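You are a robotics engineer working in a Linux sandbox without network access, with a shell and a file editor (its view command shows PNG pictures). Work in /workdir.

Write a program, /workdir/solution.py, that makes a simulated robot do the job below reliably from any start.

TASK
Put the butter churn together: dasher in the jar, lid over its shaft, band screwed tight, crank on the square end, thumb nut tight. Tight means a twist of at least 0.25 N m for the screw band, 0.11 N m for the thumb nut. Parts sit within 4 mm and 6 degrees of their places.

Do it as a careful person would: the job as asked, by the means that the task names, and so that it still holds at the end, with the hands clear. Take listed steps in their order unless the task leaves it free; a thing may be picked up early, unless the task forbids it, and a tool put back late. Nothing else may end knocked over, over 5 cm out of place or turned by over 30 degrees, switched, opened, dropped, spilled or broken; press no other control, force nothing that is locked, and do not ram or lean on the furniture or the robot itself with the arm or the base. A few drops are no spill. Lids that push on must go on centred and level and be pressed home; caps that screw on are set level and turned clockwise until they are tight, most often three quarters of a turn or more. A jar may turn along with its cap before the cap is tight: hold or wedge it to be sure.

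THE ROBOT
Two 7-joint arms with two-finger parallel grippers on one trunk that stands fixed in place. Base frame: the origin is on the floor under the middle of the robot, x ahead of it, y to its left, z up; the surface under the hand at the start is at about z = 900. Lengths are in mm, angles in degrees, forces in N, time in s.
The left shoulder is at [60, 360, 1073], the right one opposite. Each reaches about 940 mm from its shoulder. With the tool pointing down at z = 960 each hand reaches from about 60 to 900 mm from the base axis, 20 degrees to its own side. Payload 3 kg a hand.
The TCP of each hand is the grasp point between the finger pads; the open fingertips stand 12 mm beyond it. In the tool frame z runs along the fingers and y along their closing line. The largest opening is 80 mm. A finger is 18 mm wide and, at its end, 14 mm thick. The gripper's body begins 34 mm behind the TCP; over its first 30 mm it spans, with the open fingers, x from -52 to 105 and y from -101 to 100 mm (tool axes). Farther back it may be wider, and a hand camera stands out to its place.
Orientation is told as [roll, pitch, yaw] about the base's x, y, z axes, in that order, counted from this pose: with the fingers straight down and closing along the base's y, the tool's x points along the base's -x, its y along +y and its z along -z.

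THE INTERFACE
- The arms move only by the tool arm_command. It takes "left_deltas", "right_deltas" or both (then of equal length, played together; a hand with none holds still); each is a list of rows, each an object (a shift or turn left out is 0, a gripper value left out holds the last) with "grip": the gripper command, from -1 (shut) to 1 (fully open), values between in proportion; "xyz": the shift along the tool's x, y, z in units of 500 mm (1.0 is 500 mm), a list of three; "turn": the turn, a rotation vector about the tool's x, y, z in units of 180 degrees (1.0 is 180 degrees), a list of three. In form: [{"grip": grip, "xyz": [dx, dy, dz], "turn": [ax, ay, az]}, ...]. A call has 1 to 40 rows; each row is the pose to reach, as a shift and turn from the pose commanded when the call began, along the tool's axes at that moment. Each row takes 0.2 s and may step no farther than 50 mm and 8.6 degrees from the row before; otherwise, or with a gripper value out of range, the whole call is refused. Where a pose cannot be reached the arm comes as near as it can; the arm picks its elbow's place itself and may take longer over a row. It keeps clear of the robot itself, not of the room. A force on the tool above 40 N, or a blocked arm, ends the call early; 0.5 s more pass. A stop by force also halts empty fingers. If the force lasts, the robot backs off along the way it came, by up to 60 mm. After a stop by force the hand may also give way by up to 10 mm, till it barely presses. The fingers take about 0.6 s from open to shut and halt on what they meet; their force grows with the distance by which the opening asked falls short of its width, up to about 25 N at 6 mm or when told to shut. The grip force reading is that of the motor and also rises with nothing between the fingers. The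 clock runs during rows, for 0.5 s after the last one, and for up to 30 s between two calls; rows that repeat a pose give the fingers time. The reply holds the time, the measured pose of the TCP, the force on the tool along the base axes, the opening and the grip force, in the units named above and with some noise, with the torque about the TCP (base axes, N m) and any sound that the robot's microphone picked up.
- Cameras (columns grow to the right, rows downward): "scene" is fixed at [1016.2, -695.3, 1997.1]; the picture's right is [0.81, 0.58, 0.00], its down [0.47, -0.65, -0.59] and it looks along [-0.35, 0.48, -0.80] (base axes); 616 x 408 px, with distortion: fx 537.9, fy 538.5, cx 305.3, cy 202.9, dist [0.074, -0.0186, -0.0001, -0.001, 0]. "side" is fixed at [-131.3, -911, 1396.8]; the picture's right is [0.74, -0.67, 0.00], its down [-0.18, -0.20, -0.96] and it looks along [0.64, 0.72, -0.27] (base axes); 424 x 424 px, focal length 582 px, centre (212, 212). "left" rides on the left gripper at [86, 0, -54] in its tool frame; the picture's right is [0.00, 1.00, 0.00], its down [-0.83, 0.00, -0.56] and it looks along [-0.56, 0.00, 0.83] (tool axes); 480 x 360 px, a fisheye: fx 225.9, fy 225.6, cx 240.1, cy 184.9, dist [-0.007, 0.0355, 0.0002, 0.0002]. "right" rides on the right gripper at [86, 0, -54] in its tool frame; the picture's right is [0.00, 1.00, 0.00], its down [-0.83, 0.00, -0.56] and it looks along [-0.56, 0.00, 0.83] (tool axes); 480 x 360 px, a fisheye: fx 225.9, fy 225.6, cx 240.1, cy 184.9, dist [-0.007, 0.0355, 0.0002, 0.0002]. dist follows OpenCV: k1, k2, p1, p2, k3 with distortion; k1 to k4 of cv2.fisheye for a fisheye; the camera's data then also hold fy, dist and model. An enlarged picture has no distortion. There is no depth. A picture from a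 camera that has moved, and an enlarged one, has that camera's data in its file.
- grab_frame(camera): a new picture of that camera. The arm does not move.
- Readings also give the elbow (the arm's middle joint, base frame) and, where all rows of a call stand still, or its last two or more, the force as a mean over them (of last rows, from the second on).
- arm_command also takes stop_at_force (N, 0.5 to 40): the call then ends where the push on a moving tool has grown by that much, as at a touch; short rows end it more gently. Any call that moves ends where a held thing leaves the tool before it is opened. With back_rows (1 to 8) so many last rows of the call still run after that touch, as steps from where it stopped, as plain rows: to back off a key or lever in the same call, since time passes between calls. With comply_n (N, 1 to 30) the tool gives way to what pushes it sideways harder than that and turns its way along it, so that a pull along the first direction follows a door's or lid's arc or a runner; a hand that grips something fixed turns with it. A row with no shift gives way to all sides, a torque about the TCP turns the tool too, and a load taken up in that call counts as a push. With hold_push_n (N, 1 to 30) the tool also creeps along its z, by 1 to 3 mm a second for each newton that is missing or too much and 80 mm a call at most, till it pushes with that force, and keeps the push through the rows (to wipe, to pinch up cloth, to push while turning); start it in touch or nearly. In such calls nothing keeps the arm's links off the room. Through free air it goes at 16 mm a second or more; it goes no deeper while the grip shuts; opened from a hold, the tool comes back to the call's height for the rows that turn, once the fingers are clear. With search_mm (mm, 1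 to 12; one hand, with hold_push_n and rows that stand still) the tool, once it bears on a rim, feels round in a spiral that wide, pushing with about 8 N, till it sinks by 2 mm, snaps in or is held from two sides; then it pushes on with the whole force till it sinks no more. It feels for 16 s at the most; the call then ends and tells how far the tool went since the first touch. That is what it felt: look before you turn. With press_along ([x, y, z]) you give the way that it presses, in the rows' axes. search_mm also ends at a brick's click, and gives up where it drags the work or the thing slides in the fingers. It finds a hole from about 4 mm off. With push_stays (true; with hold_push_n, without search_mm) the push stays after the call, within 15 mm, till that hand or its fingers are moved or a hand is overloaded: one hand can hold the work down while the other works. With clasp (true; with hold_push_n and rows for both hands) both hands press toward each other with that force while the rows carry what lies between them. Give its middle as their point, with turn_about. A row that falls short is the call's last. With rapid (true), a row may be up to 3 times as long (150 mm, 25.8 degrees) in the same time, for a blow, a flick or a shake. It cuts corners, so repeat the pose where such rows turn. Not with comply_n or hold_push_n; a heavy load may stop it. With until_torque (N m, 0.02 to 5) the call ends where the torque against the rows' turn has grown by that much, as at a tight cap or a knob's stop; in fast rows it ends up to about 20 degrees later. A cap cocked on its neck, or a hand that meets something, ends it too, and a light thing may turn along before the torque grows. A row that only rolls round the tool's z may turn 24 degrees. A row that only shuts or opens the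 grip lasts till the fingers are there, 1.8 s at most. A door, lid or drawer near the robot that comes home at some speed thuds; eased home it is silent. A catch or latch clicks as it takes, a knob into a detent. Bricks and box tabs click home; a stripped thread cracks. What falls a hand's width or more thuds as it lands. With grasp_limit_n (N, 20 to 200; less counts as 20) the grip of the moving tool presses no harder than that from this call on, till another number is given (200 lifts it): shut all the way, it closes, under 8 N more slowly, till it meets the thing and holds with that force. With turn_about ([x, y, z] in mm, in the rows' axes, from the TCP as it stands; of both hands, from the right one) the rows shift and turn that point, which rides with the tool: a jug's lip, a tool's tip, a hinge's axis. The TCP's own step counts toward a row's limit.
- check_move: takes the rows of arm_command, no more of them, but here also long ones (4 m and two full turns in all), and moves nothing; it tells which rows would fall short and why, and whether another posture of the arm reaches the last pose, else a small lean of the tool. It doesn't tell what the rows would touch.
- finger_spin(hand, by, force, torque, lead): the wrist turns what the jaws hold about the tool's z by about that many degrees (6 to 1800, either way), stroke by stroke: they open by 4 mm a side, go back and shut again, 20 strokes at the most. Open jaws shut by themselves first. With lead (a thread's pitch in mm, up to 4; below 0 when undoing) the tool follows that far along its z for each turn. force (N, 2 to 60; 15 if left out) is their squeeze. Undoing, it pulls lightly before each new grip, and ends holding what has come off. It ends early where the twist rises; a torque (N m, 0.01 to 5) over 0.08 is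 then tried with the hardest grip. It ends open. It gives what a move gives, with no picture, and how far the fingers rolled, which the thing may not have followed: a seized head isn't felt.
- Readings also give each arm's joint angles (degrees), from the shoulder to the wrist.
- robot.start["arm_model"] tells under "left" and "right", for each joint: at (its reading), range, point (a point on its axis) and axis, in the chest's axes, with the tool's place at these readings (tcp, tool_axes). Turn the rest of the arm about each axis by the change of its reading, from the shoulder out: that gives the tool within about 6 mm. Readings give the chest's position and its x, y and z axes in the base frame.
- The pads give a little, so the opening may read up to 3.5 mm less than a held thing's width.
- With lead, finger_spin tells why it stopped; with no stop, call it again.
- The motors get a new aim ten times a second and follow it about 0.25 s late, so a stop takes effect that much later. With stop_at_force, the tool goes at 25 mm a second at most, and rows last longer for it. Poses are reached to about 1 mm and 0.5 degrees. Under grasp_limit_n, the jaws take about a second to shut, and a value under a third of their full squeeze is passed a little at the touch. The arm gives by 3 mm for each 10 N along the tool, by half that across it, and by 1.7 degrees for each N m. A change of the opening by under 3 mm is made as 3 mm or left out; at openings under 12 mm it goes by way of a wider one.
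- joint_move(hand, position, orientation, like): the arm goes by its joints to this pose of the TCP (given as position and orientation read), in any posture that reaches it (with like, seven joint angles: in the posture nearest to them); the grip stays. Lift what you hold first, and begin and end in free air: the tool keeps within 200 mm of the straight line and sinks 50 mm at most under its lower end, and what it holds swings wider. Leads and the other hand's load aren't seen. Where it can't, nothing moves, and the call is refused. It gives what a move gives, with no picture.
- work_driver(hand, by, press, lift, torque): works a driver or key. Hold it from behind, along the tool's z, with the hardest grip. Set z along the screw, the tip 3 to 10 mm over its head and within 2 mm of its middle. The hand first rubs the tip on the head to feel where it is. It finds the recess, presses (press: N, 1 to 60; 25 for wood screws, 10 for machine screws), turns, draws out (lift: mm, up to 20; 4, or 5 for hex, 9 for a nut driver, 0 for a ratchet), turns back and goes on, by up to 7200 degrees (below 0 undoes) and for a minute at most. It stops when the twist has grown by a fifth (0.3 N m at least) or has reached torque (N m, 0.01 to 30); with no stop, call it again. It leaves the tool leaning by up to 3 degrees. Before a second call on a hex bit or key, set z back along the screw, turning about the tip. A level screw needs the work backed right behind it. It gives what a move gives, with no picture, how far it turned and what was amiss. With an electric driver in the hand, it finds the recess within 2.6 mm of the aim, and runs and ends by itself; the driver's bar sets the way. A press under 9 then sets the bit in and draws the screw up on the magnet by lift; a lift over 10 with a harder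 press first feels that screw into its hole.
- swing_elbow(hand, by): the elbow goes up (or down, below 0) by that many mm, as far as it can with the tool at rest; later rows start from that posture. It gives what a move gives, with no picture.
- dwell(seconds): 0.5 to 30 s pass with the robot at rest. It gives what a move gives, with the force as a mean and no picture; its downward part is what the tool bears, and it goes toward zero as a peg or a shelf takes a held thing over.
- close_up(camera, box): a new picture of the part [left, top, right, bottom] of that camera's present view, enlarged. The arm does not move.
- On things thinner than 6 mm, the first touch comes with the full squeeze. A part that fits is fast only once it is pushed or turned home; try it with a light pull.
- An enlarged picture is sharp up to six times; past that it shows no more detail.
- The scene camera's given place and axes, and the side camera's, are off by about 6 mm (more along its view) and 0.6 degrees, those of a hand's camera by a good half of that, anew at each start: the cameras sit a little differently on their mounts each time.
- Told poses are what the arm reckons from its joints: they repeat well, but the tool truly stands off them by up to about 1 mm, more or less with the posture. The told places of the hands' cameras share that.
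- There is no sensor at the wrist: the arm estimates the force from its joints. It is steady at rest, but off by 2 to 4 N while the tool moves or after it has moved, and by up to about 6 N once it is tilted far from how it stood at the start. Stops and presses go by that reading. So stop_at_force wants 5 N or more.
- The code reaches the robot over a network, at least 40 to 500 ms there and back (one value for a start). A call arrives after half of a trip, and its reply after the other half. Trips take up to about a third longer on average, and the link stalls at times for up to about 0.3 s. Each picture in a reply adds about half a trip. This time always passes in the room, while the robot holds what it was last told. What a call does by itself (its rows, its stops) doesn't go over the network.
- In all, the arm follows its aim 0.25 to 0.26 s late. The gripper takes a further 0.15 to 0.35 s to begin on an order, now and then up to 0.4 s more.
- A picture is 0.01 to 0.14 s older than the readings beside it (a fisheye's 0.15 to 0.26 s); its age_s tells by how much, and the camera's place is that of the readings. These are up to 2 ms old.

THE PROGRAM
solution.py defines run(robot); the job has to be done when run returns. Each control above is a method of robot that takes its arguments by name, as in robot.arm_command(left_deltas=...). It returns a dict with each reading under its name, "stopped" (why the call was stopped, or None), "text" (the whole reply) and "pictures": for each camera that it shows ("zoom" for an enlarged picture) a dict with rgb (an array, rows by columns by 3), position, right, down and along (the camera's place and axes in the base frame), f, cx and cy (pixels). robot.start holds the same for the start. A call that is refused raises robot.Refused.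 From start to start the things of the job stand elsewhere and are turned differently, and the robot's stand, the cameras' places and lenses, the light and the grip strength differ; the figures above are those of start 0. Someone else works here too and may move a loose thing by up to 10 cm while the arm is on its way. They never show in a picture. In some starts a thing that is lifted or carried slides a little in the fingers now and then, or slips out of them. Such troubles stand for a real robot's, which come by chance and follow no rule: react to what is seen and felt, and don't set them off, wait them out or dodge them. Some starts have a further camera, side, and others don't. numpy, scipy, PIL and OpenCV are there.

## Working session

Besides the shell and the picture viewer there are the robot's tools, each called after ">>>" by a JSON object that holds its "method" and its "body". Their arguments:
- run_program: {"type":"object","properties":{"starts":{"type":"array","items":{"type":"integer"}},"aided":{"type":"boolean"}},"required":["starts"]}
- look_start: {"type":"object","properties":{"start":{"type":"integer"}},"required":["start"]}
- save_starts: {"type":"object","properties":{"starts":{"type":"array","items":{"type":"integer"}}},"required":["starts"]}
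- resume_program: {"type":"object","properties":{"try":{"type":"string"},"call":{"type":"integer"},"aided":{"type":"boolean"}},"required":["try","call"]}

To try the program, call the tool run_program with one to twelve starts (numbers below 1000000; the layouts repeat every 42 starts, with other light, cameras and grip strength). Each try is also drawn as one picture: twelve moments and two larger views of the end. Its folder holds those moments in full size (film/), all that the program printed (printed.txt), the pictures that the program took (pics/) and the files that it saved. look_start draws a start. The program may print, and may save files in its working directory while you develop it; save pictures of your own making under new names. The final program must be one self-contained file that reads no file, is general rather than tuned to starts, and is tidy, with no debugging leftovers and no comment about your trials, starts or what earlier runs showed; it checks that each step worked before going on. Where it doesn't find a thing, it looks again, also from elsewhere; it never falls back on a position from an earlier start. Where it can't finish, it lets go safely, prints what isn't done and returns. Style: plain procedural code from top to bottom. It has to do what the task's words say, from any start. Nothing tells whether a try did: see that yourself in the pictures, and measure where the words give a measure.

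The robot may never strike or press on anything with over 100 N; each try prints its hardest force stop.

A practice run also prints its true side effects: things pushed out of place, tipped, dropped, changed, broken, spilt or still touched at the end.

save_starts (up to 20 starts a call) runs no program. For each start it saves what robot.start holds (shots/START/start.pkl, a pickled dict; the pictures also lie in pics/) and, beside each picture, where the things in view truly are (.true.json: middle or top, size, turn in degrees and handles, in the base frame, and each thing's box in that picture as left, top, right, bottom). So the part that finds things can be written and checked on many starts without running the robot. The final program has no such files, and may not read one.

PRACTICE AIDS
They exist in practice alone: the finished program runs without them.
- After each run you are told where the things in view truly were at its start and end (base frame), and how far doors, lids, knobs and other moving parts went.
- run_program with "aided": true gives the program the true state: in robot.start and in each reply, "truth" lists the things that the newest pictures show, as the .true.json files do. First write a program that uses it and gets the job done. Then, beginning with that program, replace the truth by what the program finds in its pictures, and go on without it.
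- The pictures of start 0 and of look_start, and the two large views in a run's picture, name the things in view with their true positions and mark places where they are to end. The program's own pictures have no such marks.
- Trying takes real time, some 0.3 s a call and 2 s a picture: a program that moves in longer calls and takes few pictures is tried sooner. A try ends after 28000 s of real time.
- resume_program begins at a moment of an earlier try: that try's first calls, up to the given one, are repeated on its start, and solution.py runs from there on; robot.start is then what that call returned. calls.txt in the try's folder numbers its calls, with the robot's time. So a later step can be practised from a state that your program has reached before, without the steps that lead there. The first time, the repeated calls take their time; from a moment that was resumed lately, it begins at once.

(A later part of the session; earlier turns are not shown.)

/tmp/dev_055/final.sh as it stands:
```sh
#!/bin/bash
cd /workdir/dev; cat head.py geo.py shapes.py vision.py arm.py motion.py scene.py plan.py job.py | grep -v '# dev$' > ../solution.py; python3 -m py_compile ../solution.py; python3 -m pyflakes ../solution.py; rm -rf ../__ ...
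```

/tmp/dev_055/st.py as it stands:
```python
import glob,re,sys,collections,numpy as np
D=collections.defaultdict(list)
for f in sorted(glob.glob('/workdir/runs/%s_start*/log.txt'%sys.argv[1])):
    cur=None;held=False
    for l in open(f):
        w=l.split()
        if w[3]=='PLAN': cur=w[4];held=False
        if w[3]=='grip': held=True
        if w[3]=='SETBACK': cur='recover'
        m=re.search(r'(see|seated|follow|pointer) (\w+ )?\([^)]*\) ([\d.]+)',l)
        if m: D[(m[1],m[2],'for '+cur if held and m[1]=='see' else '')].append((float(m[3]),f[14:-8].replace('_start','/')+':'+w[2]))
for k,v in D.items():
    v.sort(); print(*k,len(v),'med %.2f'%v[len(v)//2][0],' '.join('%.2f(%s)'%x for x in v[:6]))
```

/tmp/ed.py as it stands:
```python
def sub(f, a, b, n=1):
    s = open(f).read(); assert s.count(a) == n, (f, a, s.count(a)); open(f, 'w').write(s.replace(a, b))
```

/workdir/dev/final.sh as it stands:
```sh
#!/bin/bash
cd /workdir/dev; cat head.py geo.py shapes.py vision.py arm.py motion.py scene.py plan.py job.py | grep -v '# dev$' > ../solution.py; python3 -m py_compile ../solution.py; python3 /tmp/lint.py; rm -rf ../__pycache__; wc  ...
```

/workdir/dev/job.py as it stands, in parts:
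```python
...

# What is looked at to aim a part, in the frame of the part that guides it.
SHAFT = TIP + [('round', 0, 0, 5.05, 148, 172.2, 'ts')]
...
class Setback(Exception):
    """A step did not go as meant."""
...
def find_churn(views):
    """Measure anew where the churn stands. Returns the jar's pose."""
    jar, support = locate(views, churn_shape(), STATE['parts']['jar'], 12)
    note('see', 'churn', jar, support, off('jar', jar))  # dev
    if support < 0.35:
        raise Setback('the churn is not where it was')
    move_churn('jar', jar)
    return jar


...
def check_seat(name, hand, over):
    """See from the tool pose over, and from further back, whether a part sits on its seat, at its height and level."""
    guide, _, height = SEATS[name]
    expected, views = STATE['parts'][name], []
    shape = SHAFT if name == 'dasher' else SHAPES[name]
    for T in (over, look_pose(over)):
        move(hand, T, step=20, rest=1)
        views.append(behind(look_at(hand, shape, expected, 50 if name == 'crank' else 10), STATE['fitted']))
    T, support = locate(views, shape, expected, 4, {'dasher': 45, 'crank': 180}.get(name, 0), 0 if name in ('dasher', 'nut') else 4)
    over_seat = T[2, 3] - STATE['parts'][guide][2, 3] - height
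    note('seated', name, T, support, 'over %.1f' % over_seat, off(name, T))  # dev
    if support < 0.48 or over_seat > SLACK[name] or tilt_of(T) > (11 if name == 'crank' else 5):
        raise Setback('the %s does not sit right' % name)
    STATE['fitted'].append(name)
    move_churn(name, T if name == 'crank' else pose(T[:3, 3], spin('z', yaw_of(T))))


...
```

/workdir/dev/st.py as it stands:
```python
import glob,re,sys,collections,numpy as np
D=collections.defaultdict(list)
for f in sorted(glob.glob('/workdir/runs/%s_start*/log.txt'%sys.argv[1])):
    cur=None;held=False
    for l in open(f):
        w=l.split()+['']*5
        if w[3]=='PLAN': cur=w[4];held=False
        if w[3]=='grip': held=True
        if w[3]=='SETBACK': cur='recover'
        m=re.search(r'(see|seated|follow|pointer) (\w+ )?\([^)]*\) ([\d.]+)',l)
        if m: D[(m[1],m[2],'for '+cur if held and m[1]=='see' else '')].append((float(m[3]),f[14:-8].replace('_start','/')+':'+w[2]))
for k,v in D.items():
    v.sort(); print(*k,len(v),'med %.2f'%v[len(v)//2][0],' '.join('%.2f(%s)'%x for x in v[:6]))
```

```bash
cd /workdir/dev; python3 st.py '05[3-8]' | grep "for crank\|for nut" | cut -c1-200; cat > /tmp/p8.py <<'E'
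exec(open('/tmp/ed.py').read())
sub('job.py', """# What is looked at to aim a part""", """# The least support at which a part counts as seen on its seat.
SEATED = {'dasher': 0.42, 'lid': 0.5, 'band': 0.55, 'crank': 0.58, 'nut': 0.42}

# What is looked at to aim a part""")
sub('job.py', "if support < 0.48 or over_seat", "if support < SEATED[name] or over_seat")
sub('job.py', "    if support < 0.35:\n        raise Setback('the churn", "    if support < 0.3:\n        raise Setback('the churn")
E
python3 /tmp/p8.py; ./final.sh; rm -rf /tmp/dev_059; cp -r /workdir/dev /tmp/dev_059; cp ../solution.py /tmp/final_059.py; sed -n '/^def take_cost/,/^def stroke_pose/p;/^def shift_churn/,/^def stroke(/p' ../solution.py
```

```text
see churn  for crank 17 med 0.67 0.50(053/88:v75) 0.55(053/103:v146) 0.58(053/85:v75) 0.59(058/39:v72) 0.62(057/90:v80) 0.63(058/86:v76)
see dasher  for crank 34 med 0.77 0.61(053/103:v146) 0.61(057/66:v96) 0.61(058/86:v76) 0.63(053/85:v77) 0.63(053/86:v76) 0.64(053/84:v90)
see churn  for nut 19 med 0.54 0.44(053/58:v87) 0.46(057/66:v106) 0.49(053/103:v156) 0.49(053/88:v85) 0.52(053/90:v82) 0.52(058/37:v84)
see dasher  for nut 38 med 0.78 0.53(053/87:v80) 0.61(058/37:v84) 0.62(058/37:v86) 0.65(057/90:v94) 0.67(053/90:v84) 0.68(053/58:v89)
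unused ['run']
max line 132 over 140: 0 over 120: 54
['    """Run a step and tell whether it went through."""']
triple blanks 0
1750 ../solution.py
def take_cost(name):
    """The cost of the easiest way to take a part."""
    grips = [FALLEN_GRIPS[name]] if tilt_of(STATE['parts'][name]) > 20 else GRIPS[name]
    return min((way['cost'] for grip in grips for hand in HANDS for way in ways_to_take(name, grip, hand)), default=999)


def plan_shift(shift):
    """The easiest way to grip the churn at its neck and carry it by shift, just over the counter, or None."""
    height, width = (153, 67.4) if 'band' in STATE['fitted'] else (143, 61)
    jar, points, plans = STATE['parts']['jar'], hand_points(80), []
    tree, with_crank = obstacles(['jar'] + STATE['fitted']), obstacles(['jar', 'dasher', 'lid', 'band'])
    body = room(tree, apply(jar, surface(SHAPES['jar'])) + between(np.zeros((1, 3)), shift[None], 8)[:, 1:, None])
    holds = np.array([grip_pose(raised(jar, height)[:3, 3], yaw, lean, 0) for yaw in range(0, 360, 15) for lean in (-42, -50)])
    for hand in HANDS * bool(body[0] > 5):
        hold = stance_of(hand, holds)
        end, up = hold + np.r_[shift, 0, 0, 0], [0, 0, 70, 0, 0, 0]
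        high, away = (lifted(hand, stances + up, STATE['floor'] + CRUISE) for stances in (hold, end))
        q, ease = from_park(hand, [high, hold + up, hold, end, end + up, away])
        path = np.concatenate([between(high, hold + up, 3), between(hold, end, 6), between(end, away, 3)], 1)
        clearance = np.min([room(tree, placed(path, points)), room(with_crank, placed(between(hold + up, hold, 7), points)),
                            arm_room(tree, hand, q), np.repeat(body, len(hold))], 0)
        cost = strain(clearance, ease) + 0.1 * np.linalg.norm(shift)
        plans += [{'hand': hand, 'cost': cost[k], 'shift': shift, 'width': width, 'hold': hold[k], 'high': high[k], 'away': away[k]}
                  for k in cheapest(cost, 1)]
    return min(plans, key=lambda plan: plan['cost'], default=None)


def plan_making_room(name, cost):
    """A way to stand the churn aside after which the errand with this part costs less than it now does, or None."""
    jar, plans = STATE['parts']['jar'], []
    for shift in [spin('z', a) @ [far, 0, 0] for far in (50, 100, 160) for a in range(0, 360, 30)]:
        place = jar[:3, 3] + shift
        plan = inland(place[None])[0] > 60 and plan_shift(shift)
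        if plan:
            move_churn('jar', pose(place, jar[:3, :3]))
            reach = sum(max(np.linalg.norm(place - shoulder(hand)) - 800, 0) for hand in HANDS)
            plans.append(dict(plan, cost=plan['cost'] + 0.3 * reach, take=take_cost(name)))
            move_churn('jar', jar)
    for plan in sorted(plans, key=lambda plan: plan['cost'] + plan['take'])[:4]:
        move_churn('jar', nudged(jar, np.r_[plan['shift'], 0, 0, 0]))
        errand = plan_errand(name)
        move_churn('jar', jar)
        if errand and errand['cost'] + plan['cost'] + 20 < cost:
            return plan
    return None


def stroke_pose(name, yaw, lean):
def shift_churn(plan):
    """Stand the churn aside: grip it at the neck and carry it just over the counter."""
    hand, before, views = plan['hand'], STATE['parts']['jar'], []
    enter(hand, [plan['high'], raised(pose_of(plan['hold']), 70)], 80, rest=1)
    for height in (30, 0):
        views.append(look_at(hand, SHAPES['jar'][:3], before, 20))
        hold = nudged(pose_of(plan['hold']), gap(before, find_churn(views)) * [1, 1, 0, 0, 0, 0])
        creep(hand, raised(hold, height))
    seize(hand, 'churn', plan['width'])
    end = pose(hold[:3, 3] + plan['shift'], hold[:3, :3])
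    try:
        go(hand, raised(hold, 10), step=5, rest=1)
        go(hand, raised(end, 10), step=10, rest=1)
        move(hand, end, step=3, rest=1, stop_at_force=18)
    finally:
        jaws(hand, 80)
        move_churn('jar', nudged(STATE['parts']['jar'], gap(hold, tool(hand)) * [1, 1, 0, 0, 0, 0]))
        STATE['trails'][hand] = [plan['away'], raised(tool(hand), 70)]
    park(hand)


def run_errand(name):
    """Take a loose part and fit it, or stand it where it can better be taken from. If the churn is in the way, shift that."""
    if name not in STATE['parts']:
        raise Setback('the %s was not found' % name)
    plan = plan_errand(name)
    aside = (not plan or take_cost(name) > 70) and plan_making_room(name, plan['cost'] if plan else np.inf)
    if aside:
        return shift_churn(aside)
    plan = plan or plan_closely(name)
    if not plan:
        raise Setback('there is no clear way to take the %s' % name)
    STATE['failed'].append(plan['hold'])
    fallen = tilt_of(STATE['parts'][name]) > 20
    take(name, plan)
    carry(name, plan)
    STATE['failed'].pop()
    if fallen:
        examine(name, [middle_of(name, STATE['parts'].pop(name))])


# ---------------------------------------------------------------- screwing tight


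def stroke(name, arc, yaw, span, push=0):
```

>>> {"method": "run_program", "body": {"starts": [200,201,202,203,204,205,206,207,208,209,210,211], "aided": false}}

```text
start 200: the program ran to its end; ended at 846 s after 437 calls; force stops 0; side effects: none; picture: runs/059_start200/film.png
truly, at the start (base frame, mm): churn jar middle [612.0, -72.0, 975.0], turned -56.0 degrees; wooden dasher middle [729.0, 96.0, 999.0], turned 130.0 degrees; churn lid middle [751.0, -67.0, 916.0], turned -142.0 degrees; crank middle [710.0, -235.0, 921.0], turned 156.0 degrees; screw band middle [606.0, -204.0, 908.0], turned -114.0 degrees; thumb nut middle [698.0, -338.0, 907.0], turned 6.0 degrees; measuring cup middle [920.0, 90.0, 926.0], turned -15.0 degrees; sponge middle [900.0, 260.0, 916.0]
truly, at the end (base frame, mm): churn jar middle [622.0, -67.0, 975.0], turned -81.0 degrees; wooden dasher middle [621.0, -68.0, 1006.0], turned 23.0 degrees; churn lid middle [621.0, -68.0, 1061.0], turned -163.0 degrees; crank middle [613.0, -42.0, 1101.0], turned 107.0 degrees; screw band middle [622.0, -67.0, 1046.0], turned 118.0 degrees; thumb nut middle [621.0, -68.0, 1101.0], turned 152.0 degrees
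truly, parts that move: top drawer slides from 0 (shut) to 465 (open) mm: 0 at the start, 0 to 0 on the way, 0 at the end; slow cooker dial turns from 0 (shut) to 180 (open) degrees: 0 at the start, 0 to 0 on the way, 0 at the end
The churn is put together; the band and the nut are tight.

start 201: the program ran to its end; ended at 929 s after 451 calls; force stops 0; side effects: none; picture: runs/059_start201/film.png
truly, at the start (base frame, mm): churn jar middle [687.0, -35.0, 975.0], turned 166.0 degrees; wooden dasher middle [690.0, 103.0, 999.0], turned 13.0 degrees; churn lid middle [662.0, 241.0, 916.0], turned 112.0 degrees; crank middle [644.0, -235.0, 921.0], turned -43.0 degrees; screw band middle [591.0, -391.0, 908.0], turned 133.0 degrees; thumb nut middle [594.0, 72.0, 907.0], turned 10.0 degrees; mesh strainer middle [820.0, -341.0, 1018.0], turned -38.0 degrees; mixing bowl middle [861.0, -374.0, 974.0], turned -90.0 degrees; salt shaker middle [816.0, -494.0, 935.0], turned -90.0 degrees; measuring cup middle [870.0, 140.0, 926.0], turned -15.0 degrees; cinnamon sugar jar middle [844.0, -630.0, 981.0], turned -90.0 degrees; sponge middle [850.0, 310.0, 916.0]
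truly, at the end (base frame, mm): churn jar middle [693.0, -39.0, 975.0], turned 16.0 degrees; wooden dasher middle [693.0, -38.0, 1006.0], turned 21.0 degrees; churn lid middle [693.0, -39.0, 1061.0], turned -53.0 degrees; crank middle [685.0, -13.0, 1101.0], turned 108.0 degrees; screw band middle [693.0, -39.0, 1046.0], turned -120.0 degrees; thumb nut middle [693.0, -38.0, 1101.0], turned 108.0 degrees
truly, parts that move: top drawer slides from 0 (shut) to 465 (open) mm: 0 at the start, 0 to 0 on the way, 0 at the end; second drawer slides from 0 (shut) to 465 (open) mm: 0 at the start, 0 to 0 on the way, 0 at the end; left pantry cupboard door turns from 0 (shut) to 108 (open) degrees: 0 at the start, 0 to 0 on the way, 0 at the end
The churn is put together; the band and the nut are tight.

start 202: the program ran to its end; ended at 2044 s after 992 calls; force stops 0; side effects: none; picture: runs/059_start202/film.png
truly, at the start (base frame, mm): churn jar middle [674.0, 76.0, 975.0], turned 28.0 degrees; wooden dasher middle [774.0, 212.0, 999.0], turned 63.0 degrees; churn lid middle [616.0, 288.0, 916.0], turned 63.0 degrees; crank middle [694.0, -243.0, 921.0], turned -133.0 degrees; screw band middle [729.0, -61.0, 908.0], turned 110.0 degrees; thumb nut middle [624.0, -87.0, 907.0], turned -171.0 degrees; mesh strainer middle [870.0, -241.0, 1018.0], turned -38.0 degrees; mixing bowl middle [911.0, -274.0, 974.0], turned -90.0 degrees; salt shaker middle [866.0, -394.0, 935.0], turned -90.0 degrees
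truly, at the end (base frame, mm): churn jar middle [621.0, 81.0, 975.0], turned -23.0 degrees; wooden dasher middle [622.0, 82.0, 1006.0], turned 0.0 degrees; churn lid middle [621.0, 80.0, 1061.0], turned 17.0 degrees; crank middle [627.0, -200.0, 921.0], turned -124.0 degrees; screw band middle [621.0, 81.0, 1046.0], turned -43.0 degrees; thumb nut middle [624.0, -87.0, 907.0], turned -171.0 degrees
truly, parts that move: slow cooker dial turns from 0 (shut) to 180 (open) degrees: 0 at the start, 0 to 0 on the way, 0 at the end; top drawer slides from 0 (shut) to 465 (open) mm: 0 at the start, 0 to 0 on the way, 0 at the end; second drawer slides from 0 (shut) to 465 (open) mm: 0 at the start, 0 to 0 on the way, 0 at the end; left pantry cupboard door turns from 0 (shut) to 108 (open) degrees: 0 at the start, 0 to 0 on the way, 0 at the end; third drawer slides from 0 (shut) to 465 (open) mm: 0 at the start, 0 to 0 on the way, 0 at the end
Setback: the left hand did not get there (stopped in row 4 (left hand): the held thing left the tool; the commanded pose is now the measured one).
Setback: the dasher is not where it was.
Setback: the dasher is not where it was.
Setback: the left hand did not get there (stopped in row 4 (left hand): the held thing left the tool; the commanded pose is now the measured one).
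Setback: the left hand did not get there (stopped in row 4 (left hand): the held thing left the tool; the commanded pose is now the measured one).
Setback: the left hand did not get there (stopped in row 4 (left hand): the held thing left the tool; the commanded pose is now the measured one).
Setback: the dasher is not where it was.
Setback: the dasher is not where it was.
Not done: the crank is not fitted.
Not done: the nut is not fitted.
Not done: the nut is not tight.

start 203: the program ran to its end; ended at 1220 s after 470 calls; force stops 0; side effects: none; picture: runs/059_start203/film.png
truly, at the start (base frame, mm): churn jar middle [733.0, 1.0, 975.0], turned -9.0 degrees; wooden dasher middle [855.0, 30.0, 999.0], turned 155.0 degrees; churn lid middle [732.0, 151.0, 916.0], turned -166.0 degrees; crank middle [764.0, -359.0, 921.0], turned -41.0 degrees; screw band middle [811.0, -171.0, 908.0], turned -13.0 degrees; thumb nut middle [708.0, -205.0, 907.0], turned -72.0 degrees
truly, at the end (base frame, mm): churn jar middle [733.0, 1.0, 975.0], turned -9.0 degrees; wooden dasher middle [733.0, 2.0, 1006.0], turned 150.0 degrees; churn lid middle [732.0, 151.0, 916.0], turned -166.0 degrees; crank middle [764.0, -359.0, 921.0], turned -41.0 degrees; screw band middle [811.0, -171.0, 908.0], turned -13.0 degrees; thumb nut middle [708.0, -205.0, 907.0], turned -72.0 degrees
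truly, parts that move: top drawer slides from 0 (shut) to 465 (open) mm: 0 at the start, 0 to 0 on the way, 0 at the end; second drawer slides from 0 (shut) to 465 (open) mm: 0 at the start, 0 to 0 on the way, 0 at the end; slow cooker dial turns from 0 (shut) to 180 (open) degrees: 0 at the start, 0 to 0 on the way, 0 at the end
Setback: the dasher does not sit right.
Setback: there is no clear way to take the dasher.
Setback: there is no clear way to take the dasher.
Setback: there is no clear way to take the dasher.
Setback: there is no clear way to take the dasher.
Setback: there is no clear way to take the dasher.
Setback: there is no clear way to take the dasher.
Setback: there is no clear way to take the dasher.
Not done: the dasher is not fitted.
Not done: the lid is not fitted.
Not done: the band is not fitted.
Not done: the band is not tight.
Not done: the crank is not fitted.
Not done: the nut is not fitted.
Not done: the nut is not tight.

start 204: the program ran to its end; ended at 917 s after 448 calls; force stops 0; side effects: none; picture: runs/059_start204/film.png
truly, at the start (base frame, mm): churn jar middle [725.0, -85.0, 975.0], turned 108.0 degrees; wooden dasher middle [687.0, 54.0, 999.0], turned -1.0 degrees; churn lid middle [607.0, -92.0, 916.0], turned 60.0 degrees; crank middle [756.0, -250.0, 921.0], turned -171.0 degrees; screw band middle [635.0, -245.0, 908.0], turned 148.0 degrees; thumb nut middle [753.0, -361.0, 907.0], turned -115.0 degrees; measuring cup middle [920.0, 90.0, 926.0], turned -15.0 degrees; mesh strainer middle [870.0, -391.0, 1018.0], turned -38.0 degrees; sponge middle [900.0, 260.0, 916.0]
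truly, at the end (base frame, mm): churn jar middle [735.0, -89.0, 975.0], turned -48.0 degrees; wooden dasher middle [735.0, -89.0, 1006.0], turned 80.0 degrees; churn lid middle [735.0, -89.0, 1061.0], turned -102.0 degrees; crank middle [740.0, -63.0, 1101.0], turned 78.0 degrees; screw band middle [735.0, -89.0, 1046.0], turned -111.0 degrees; thumb nut middle [735.0, -89.0, 1101.0], turned 123.0 degrees
truly, parts that move: top drawer slides from 0 (shut) to 465 (open) mm: 0 at the start, 0 to 0 on the way, 0 at the end; second drawer slides from 0 (shut) to 465 (open) mm: 0 at the start, 0 to 0 on the way, 0 at the end
The churn is put together; the band and the nut are tight.

start 205: the program ran to its end; ended at 1059 s after 461 calls; force stops 0; side effects: none; picture: runs/059_start205/film.png
truly, at the start (base frame, mm): churn jar middle [699.0, -34.0, 975.0], turned 173.0 degrees; wooden dasher middle [691.0, 203.0, 999.0], turned 59.0 degrees; churn lid middle [741.0, 93.0, 916.0], turned -1.0 degrees; crank middle [825.0, -58.0, 921.0], turned -14.0 degrees; screw band middle [718.0, -323.0, 908.0], turned 115.0 degrees; thumb nut middle [826.0, -144.0, 907.0], turned -90.0 degrees; measuring cup middle [970.0, 140.0, 926.0], turned -15.0 degrees
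truly, at the end (base frame, mm): churn jar middle [708.0, 64.0, 975.0], turned 26.0 degrees; wooden dasher middle [708.0, 65.0, 1006.0], turned 161.0 degrees; churn lid middle [708.0, 65.0, 1061.0], turned -147.0 degrees; crank middle [697.0, 40.0, 1101.0], turned -113.0 degrees; screw band middle [708.0, 64.0, 1046.0], turned -130.0 degrees; thumb nut middle [708.0, 65.0, 1101.0], turned 67.0 degrees
truly, parts that move: top drawer slides from 0 (shut) to 465 (open) mm: 0 at the start, 0 to 0 on the way, 0 at the end
The churn is put together; the band and the nut are tight.

start 206: the program ran to its end; ended at 1098 s after 547 calls; force stops 0; side effects: none; picture: runs/059_start206/film.png
truly, at the start (base frame, mm): churn jar middle [648.0, 31.0, 975.0], turned 0.0 degrees; wooden dasher middle [676.0, 151.0, 999.0], turned -78.0 degrees; churn lid middle [700.0, 259.0, 916.0], turned -35.0 degrees; crank middle [619.0, -149.0, 921.0], turned 122.0 degrees; screw band middle [711.0, -154.0, 908.0], turned -89.0 degrees; thumb nut middle [725.0, -15.0, 907.0], turned 76.0 degrees; mesh strainer middle [870.0, -291.0, 1018.0], turned -38.0 degrees; mixing bowl middle [911.0, -324.0, 974.0], turned -90.0 degrees; salt shaker middle [866.0, -444.0, 935.0], turned -90.0 degrees
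truly, at the end (base frame, mm): churn jar middle [649.0, 47.0, 975.0], turned -167.0 degrees; wooden dasher middle [649.0, 47.0, 1006.0], turned -133.0 degrees; churn lid middle [648.0, 47.0, 1061.0], turned 168.0 degrees; crank middle [630.0, 27.0, 1101.0], turned -134.0 degrees; screw band middle [649.0, 47.0, 1046.0], turned 45.0 degrees; thumb nut middle [649.0, 47.0, 1101.0], turned 46.0 degrees
truly, parts that move: top drawer slides from 0 (shut) to 465 (open) mm: 0 at the start, 0 to 0 on the way, 0 at the end; second drawer slides from 0 (shut) to 465 (open) mm: 0 at the start, 0 to 0 on the way, 0 at the end
Setback: the crank is not where it was.
Setback: the crank is not where it was.
The churn is put together; the band and the nut are tight.

start 207: the program ran to its end; ended at 1000 s after 433 calls; force stops 0; side effects: none; picture: runs/059_start207/film.png
truly, at the start (base frame, mm): churn jar middle [727.0, 110.0, 975.0], turned 166.0 degrees; wooden dasher middle [758.0, 245.0, 999.0], turned 89.0 degrees; churn lid middle [673.0, 269.0, 916.0], turned -33.0 degrees; crank middle [676.0, -18.0, 921.0], turned 31.0 degrees; screw band middle [653.0, -132.0, 908.0], turned 99.0 degrees; thumb nut middle [818.0, -22.0, 907.0], turned -104.0 degrees
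truly, at the end (base frame, mm): churn jar middle [728.0, 113.0, 975.0], turned 121.0 degrees; wooden dasher middle [729.0, 112.0, 1006.0], turned -111.0 degrees; churn lid middle [729.0, 113.0, 1061.0], turned -177.0 degrees; crank middle [720.0, 87.0, 1101.0], turned -111.0 degrees; screw band middle [728.0, 113.0, 1046.0], turned -34.0 degrees; thumb nut middle [729.0, 112.0, 1101.0], turned -21.0 degrees
truly, parts that move: slow cooker dial turns from 0 (shut) to 180 (open) degrees: 0 at the start, 0 to 0 on the way, 0 at the end; top drawer slides from 0 (shut) to 465 (open) mm: 0 at the start, 0 to 0 on the way, 0 at the end; second drawer slides from 0 (shut) to 465 (open) mm: 0 at the start, 0 to 0 on the way, 0 at the end
The churn is put together; the band and the nut are tight.

start 208: the program ran to its end; ended at 1066 s after 450 calls; force stops 0; side effects: none; picture: runs/059_start208/film.png
truly, at the start (base frame, mm): churn jar middle [689.0, 142.0, 975.0], turned 169.0 degrees; wooden dasher middle [758.0, 244.0, 999.0], turned -174.0 degrees; churn lid middle [642.0, 300.0, 916.0], turned -170.0 degrees; crank middle [704.0, -81.0, 921.0], turned -142.0 degrees; screw band middle [647.0, -219.0, 908.0], turned -163.0 degrees; thumb nut middle [663.0, 34.0, 907.0], turned 117.0 degrees; mesh strainer middle [870.0, -241.0, 1018.0], turned -38.0 degrees; mixing bowl middle [911.0, -274.0, 974.0], turned -90.0 degrees; salt shaker middle [866.0, -394.0, 935.0], turned -90.0 degrees
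truly, at the end (base frame, mm): churn jar middle [690.0, 152.0, 975.0], turned 7.0 degrees; wooden dasher middle [690.0, 152.0, 1006.0], turned 70.0 degrees; churn lid middle [690.0, 152.0, 1061.0], turned 19.0 degrees; crank middle [679.0, 126.0, 1101.0], turned -112.0 degrees; screw band middle [690.0, 152.0, 1046.0], turned -63.0 degrees; thumb nut middle [690.0, 152.0, 1101.0], turned -69.0 degrees
truly, parts that move: slow cooker dial turns from 0 (shut) to 180 (open) degrees: 0 at the start, 0 to 0 on the way, 0 at the end; top drawer slides from 0 (shut) to 465 (open) mm: 0 at the start, 0 to 0 on the way, 0 at the end; second drawer slides from 0 (shut) to 465 (open) mm: 0 at the start, 0 to 0 on the way, 0 at the end; left pantry cupboard door turns from 0 (shut) to 108 (open) degrees: 0 at the start, 0 to 0 on the way, 0 at the end
The churn is put together; the band and the nut are tight.

start 209: the program ran to its end; ended at 1037 s after 467 calls; force stops 0; side effects: none; picture: runs/059_start209/film.png
truly, at the start (base frame, mm): churn jar middle [651.0, -81.0, 975.0], turned -151.0 degrees; wooden dasher middle [801.0, -128.0, 999.0], turned 61.0 degrees; churn lid middle [763.0, 114.0, 916.0], turned 52.0 degrees; crank middle [806.0, -43.0, 921.0], turned 170.0 degrees; screw band middle [765.0, -224.0, 908.0], turned -97.0 degrees; thumb nut middle [711.0, 41.0, 907.0], turned 172.0 degrees
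truly, at the end (base frame, mm): churn jar middle [639.0, -86.0, 975.0], turned -66.0 degrees; wooden dasher middle [639.0, -87.0, 1006.0], turned 20.0 degrees; churn lid middle [638.0, -86.0, 1061.0], turned 137.0 degrees; crank middle [630.0, -61.0, 1101.0], turned 108.0 degrees; screw band middle [639.0, -86.0, 1046.0], turned -112.0 degrees; thumb nut middle [639.0, -87.0, 1101.0], turned -73.0 degrees
truly, parts that move: top drawer slides from 0 (shut) to 465 (open) mm: 0 at the start, 0 to 0 on the way, 0 at the end
The churn is put together; the band and the nut are tight.

start 210: the program ran to its end; ended at 996 s after 480 calls; force stops 0; side effects: none; picture: runs/059_start210/film.png
truly, at the start (base frame, mm): churn jar middle [662.0, -11.0, 975.0], turned -11.0 degrees; wooden dasher middle [790.0, -9.0, 999.0], turned 105.0 degrees; churn lid middle [673.0, 147.0, 916.0], turned -155.0 degrees; crank middle [711.0, -212.0, 921.0], turned -76.0 degrees; screw band middle [714.0, -316.0, 908.0], turned 101.0 degrees; thumb nut middle [770.0, -102.0, 907.0], turned -138.0 degrees
truly, at the end (base frame, mm): churn jar middle [657.0, -16.0, 975.0], turned 46.0 degrees; wooden dasher middle [658.0, -16.0, 1006.0], turned -71.0 degrees; churn lid middle [658.0, -16.0, 1061.0], turned -94.0 degrees; crank middle [649.0, 10.0, 1101.0], turned 108.0 degrees; screw band middle [657.0, -16.0, 1046.0], turned 107.0 degrees; thumb nut middle [658.0, -16.0, 1101.0], turned -118.0 degrees
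truly, parts that move: top drawer slides from 0 (shut) to 465 (open) mm: 0 at the start, 0 to 0 on the way, 0 at the end
Setback: row 1 steps farther than a row can; nothing moved.
The churn is put together; the band and the nut are tight.

start 211: the program ran to its end; ended at 1016 s after 504 calls; force stops 0; side effects: none; picture: runs/059_start211/film.png
truly, at the start (base frame, mm): churn jar middle [688.0, -37.0, 975.0], turned -37.0 degrees; wooden dasher middle [779.0, 82.0, 999.0], turned -76.0 degrees; churn lid middle [689.0, 125.0, 916.0], turned -8.0 degrees; crank middle [809.0, -8.0, 921.0], turned 76.0 degrees; screw band middle [757.0, -218.0, 908.0], turned 145.0 degrees; thumb nut middle [706.0, -318.0, 907.0], turned -170.0 degrees; mesh strainer middle [920.0, -391.0, 1018.0], turned -38.0 degrees; mixing bowl middle [961.0, -424.0, 974.0], turned -90.0 degrees
truly, at the end (base frame, mm): churn jar middle [689.0, -39.0, 975.0], turned 40.0 degrees; wooden dasher middle [689.0, -39.0, 1006.0], turned 109.0 degrees; churn lid middle [689.0, -39.0, 1061.0], turned 28.0 degrees; crank middle [681.0, -12.0, 1101.0], turned 107.0 degrees; screw band middle [689.0, -39.0, 1046.0], turned 118.0 degrees; thumb nut middle [689.0, -39.0, 1101.0], turned 154.0 degrees
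truly, parts that move: top drawer slides from 0 (shut) to 465 (open) mm: 0 at the start, 0 to 0 on the way, 0 at the end; second drawer slides from 0 (shut) to 465 (open) mm: 0 at the start, 0 to 0 on the way, 0 at the end
Setback: the churn is not where it was.
The churn is put together; the band and the nut are tight.
```

```bash
cd /workdir/runs; ls 059_start203/pics | grep png | sed -n 18,45p | tr '\n' ' '; sed -n 30,62p 059_start203/calls.txt | tr '\n' ';'; cat 059_start203/pics/0[5-6]*_zoom.json | head -c 900; cat ../dev/sv.py
```

```text
023_right.png 026_left.png 027_right.png 029_left.png 030_right.png 040_zoom.png 043_zoom.png 045_zoom.png 052_zoom.png 053_zoom.png 054_zoom.png 057_zoom.png 059_zoom.png 060_zoom.png 061_zoom.png 069_zoom.png 071_zoom.png 081_left.png 082_right.png 085_left.png 086_right.png 088_left.png 089_right.png 092_left.png 093_right.png 095_left.png 096_right.png 099_left.png 30 37.2 s arm_command;31 67.6 s arm_command;32 69.5 s arm_command;33 70.7 s arm_command;34 71.0 s close_up;35 75.9 s arm_command;36 76.2 s close_up;37 79.6 s arm_command;38 79.9 s close_up;39 82.2 s arm_command;40 83.8 s arm_command;41 86.4 s arm_command;42 88.0 s arm_command;43 88.3 s close_up;44 88.8 s close_up;45 91.1 s close_up;46 93.1 s arm_command;47 93.4 s close_up;48 96.3 s arm_command;49 96.6 s close_up;50 97.1 s close_up;51 99.6 s close_up;52 109.0 s arm_command;53 112.8 s arm_command;54 114.0 s arm_command;55 115.6 s arm_command;56 116.0 s close_up;57 117.8 s arm_command;58 118.1 s close_up;59 120.2 s arm_command;60 122.0 s arm_command;61 127.5 s arm_command;62 129.3 s arm_command;{"position": [693.7, -20.5, 1344.8], "right": [-0.5742, -0.8188, 0.001], "down": [-0.8106, 0.5682, -0.1419], "along": [0.1156, -0.0822, -0.9899], "f": 747.4, "cx": 244.6, "cy":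 -200.6, "age_s": 0.179}{"position": [693.7, -20.5, 1344.8], "right": [-0.5742, -0.8188, 0.001], "down": [-0.8106, 0.5682, -0.1418], "along": [0.1155, -0.0822, -0.9899], "f": 1202.1, "cx": 243.5, "cy": -118.3, "age_s": 0.179}{"position": [693.7, -20.5, 1344.8], "right": [-0.5742, -0.8188, 0.001], "down": [-0.8106, 0.5682, -0.1418], "along": [0.1155, -0.0822, -0.9899], "f": 1135.4, "cx": 389.4, "cy": 130.4, "age_s": 0.193}{"position": [739.6, 44.9, 1345.5], "right": [-0.5663, -0.8241, -0.0008], "down": [-0.8157, 0.5608, -0.1417], "along": [0.1173, -0.0797, -0.9899], "f": 1136.9, "cx": 93.8, "cy": 127.4, "age_s": 0.166}{"position": [754.7, -13.9, 1326.2], "right": [-0.5669, -0.8238, -0.0009], "down": [-0.8154, 0.5612# usage: sv.py run cols size n[:shape@part,...] ...
import sys,pickle,glob,types
A=sys.argv[1:]
src=''.join(open('/workdir/dev/'+f+'.py').read() for f in 'head geo shapes vision arm motion scene plan job'.split())
exec(open('/workdir/dev/dbg.py').read()); exec(src)
def V(run,n): return LV(f'/workdir/runs/{run}/v{int(n):03d}_*.pkl')
if A and A[0]!='x':
    ims=[]
    for a in A[3:]:
        run=A[0]
        if '/' in a: run,a=a.split('/')
        n,*names=a.split(':'); v=V(run,n); items=[]
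        for nm in (names[0].split(',') if names else []):
            if nm=='held': items.append((SHAPES[v['held'][1]],v['tool']@v['held'][2]))
            else: items.append((SHAPES[nm],v['parts'][nm]))
        im=draw(v,items,int(A[2]),1.5); cv2.putText(im,a,(5,18),0,.6,(0,255,255),2); ims.append(im)
    sheet(ims,'/workdir/v/a.png',int(A[1]))
```

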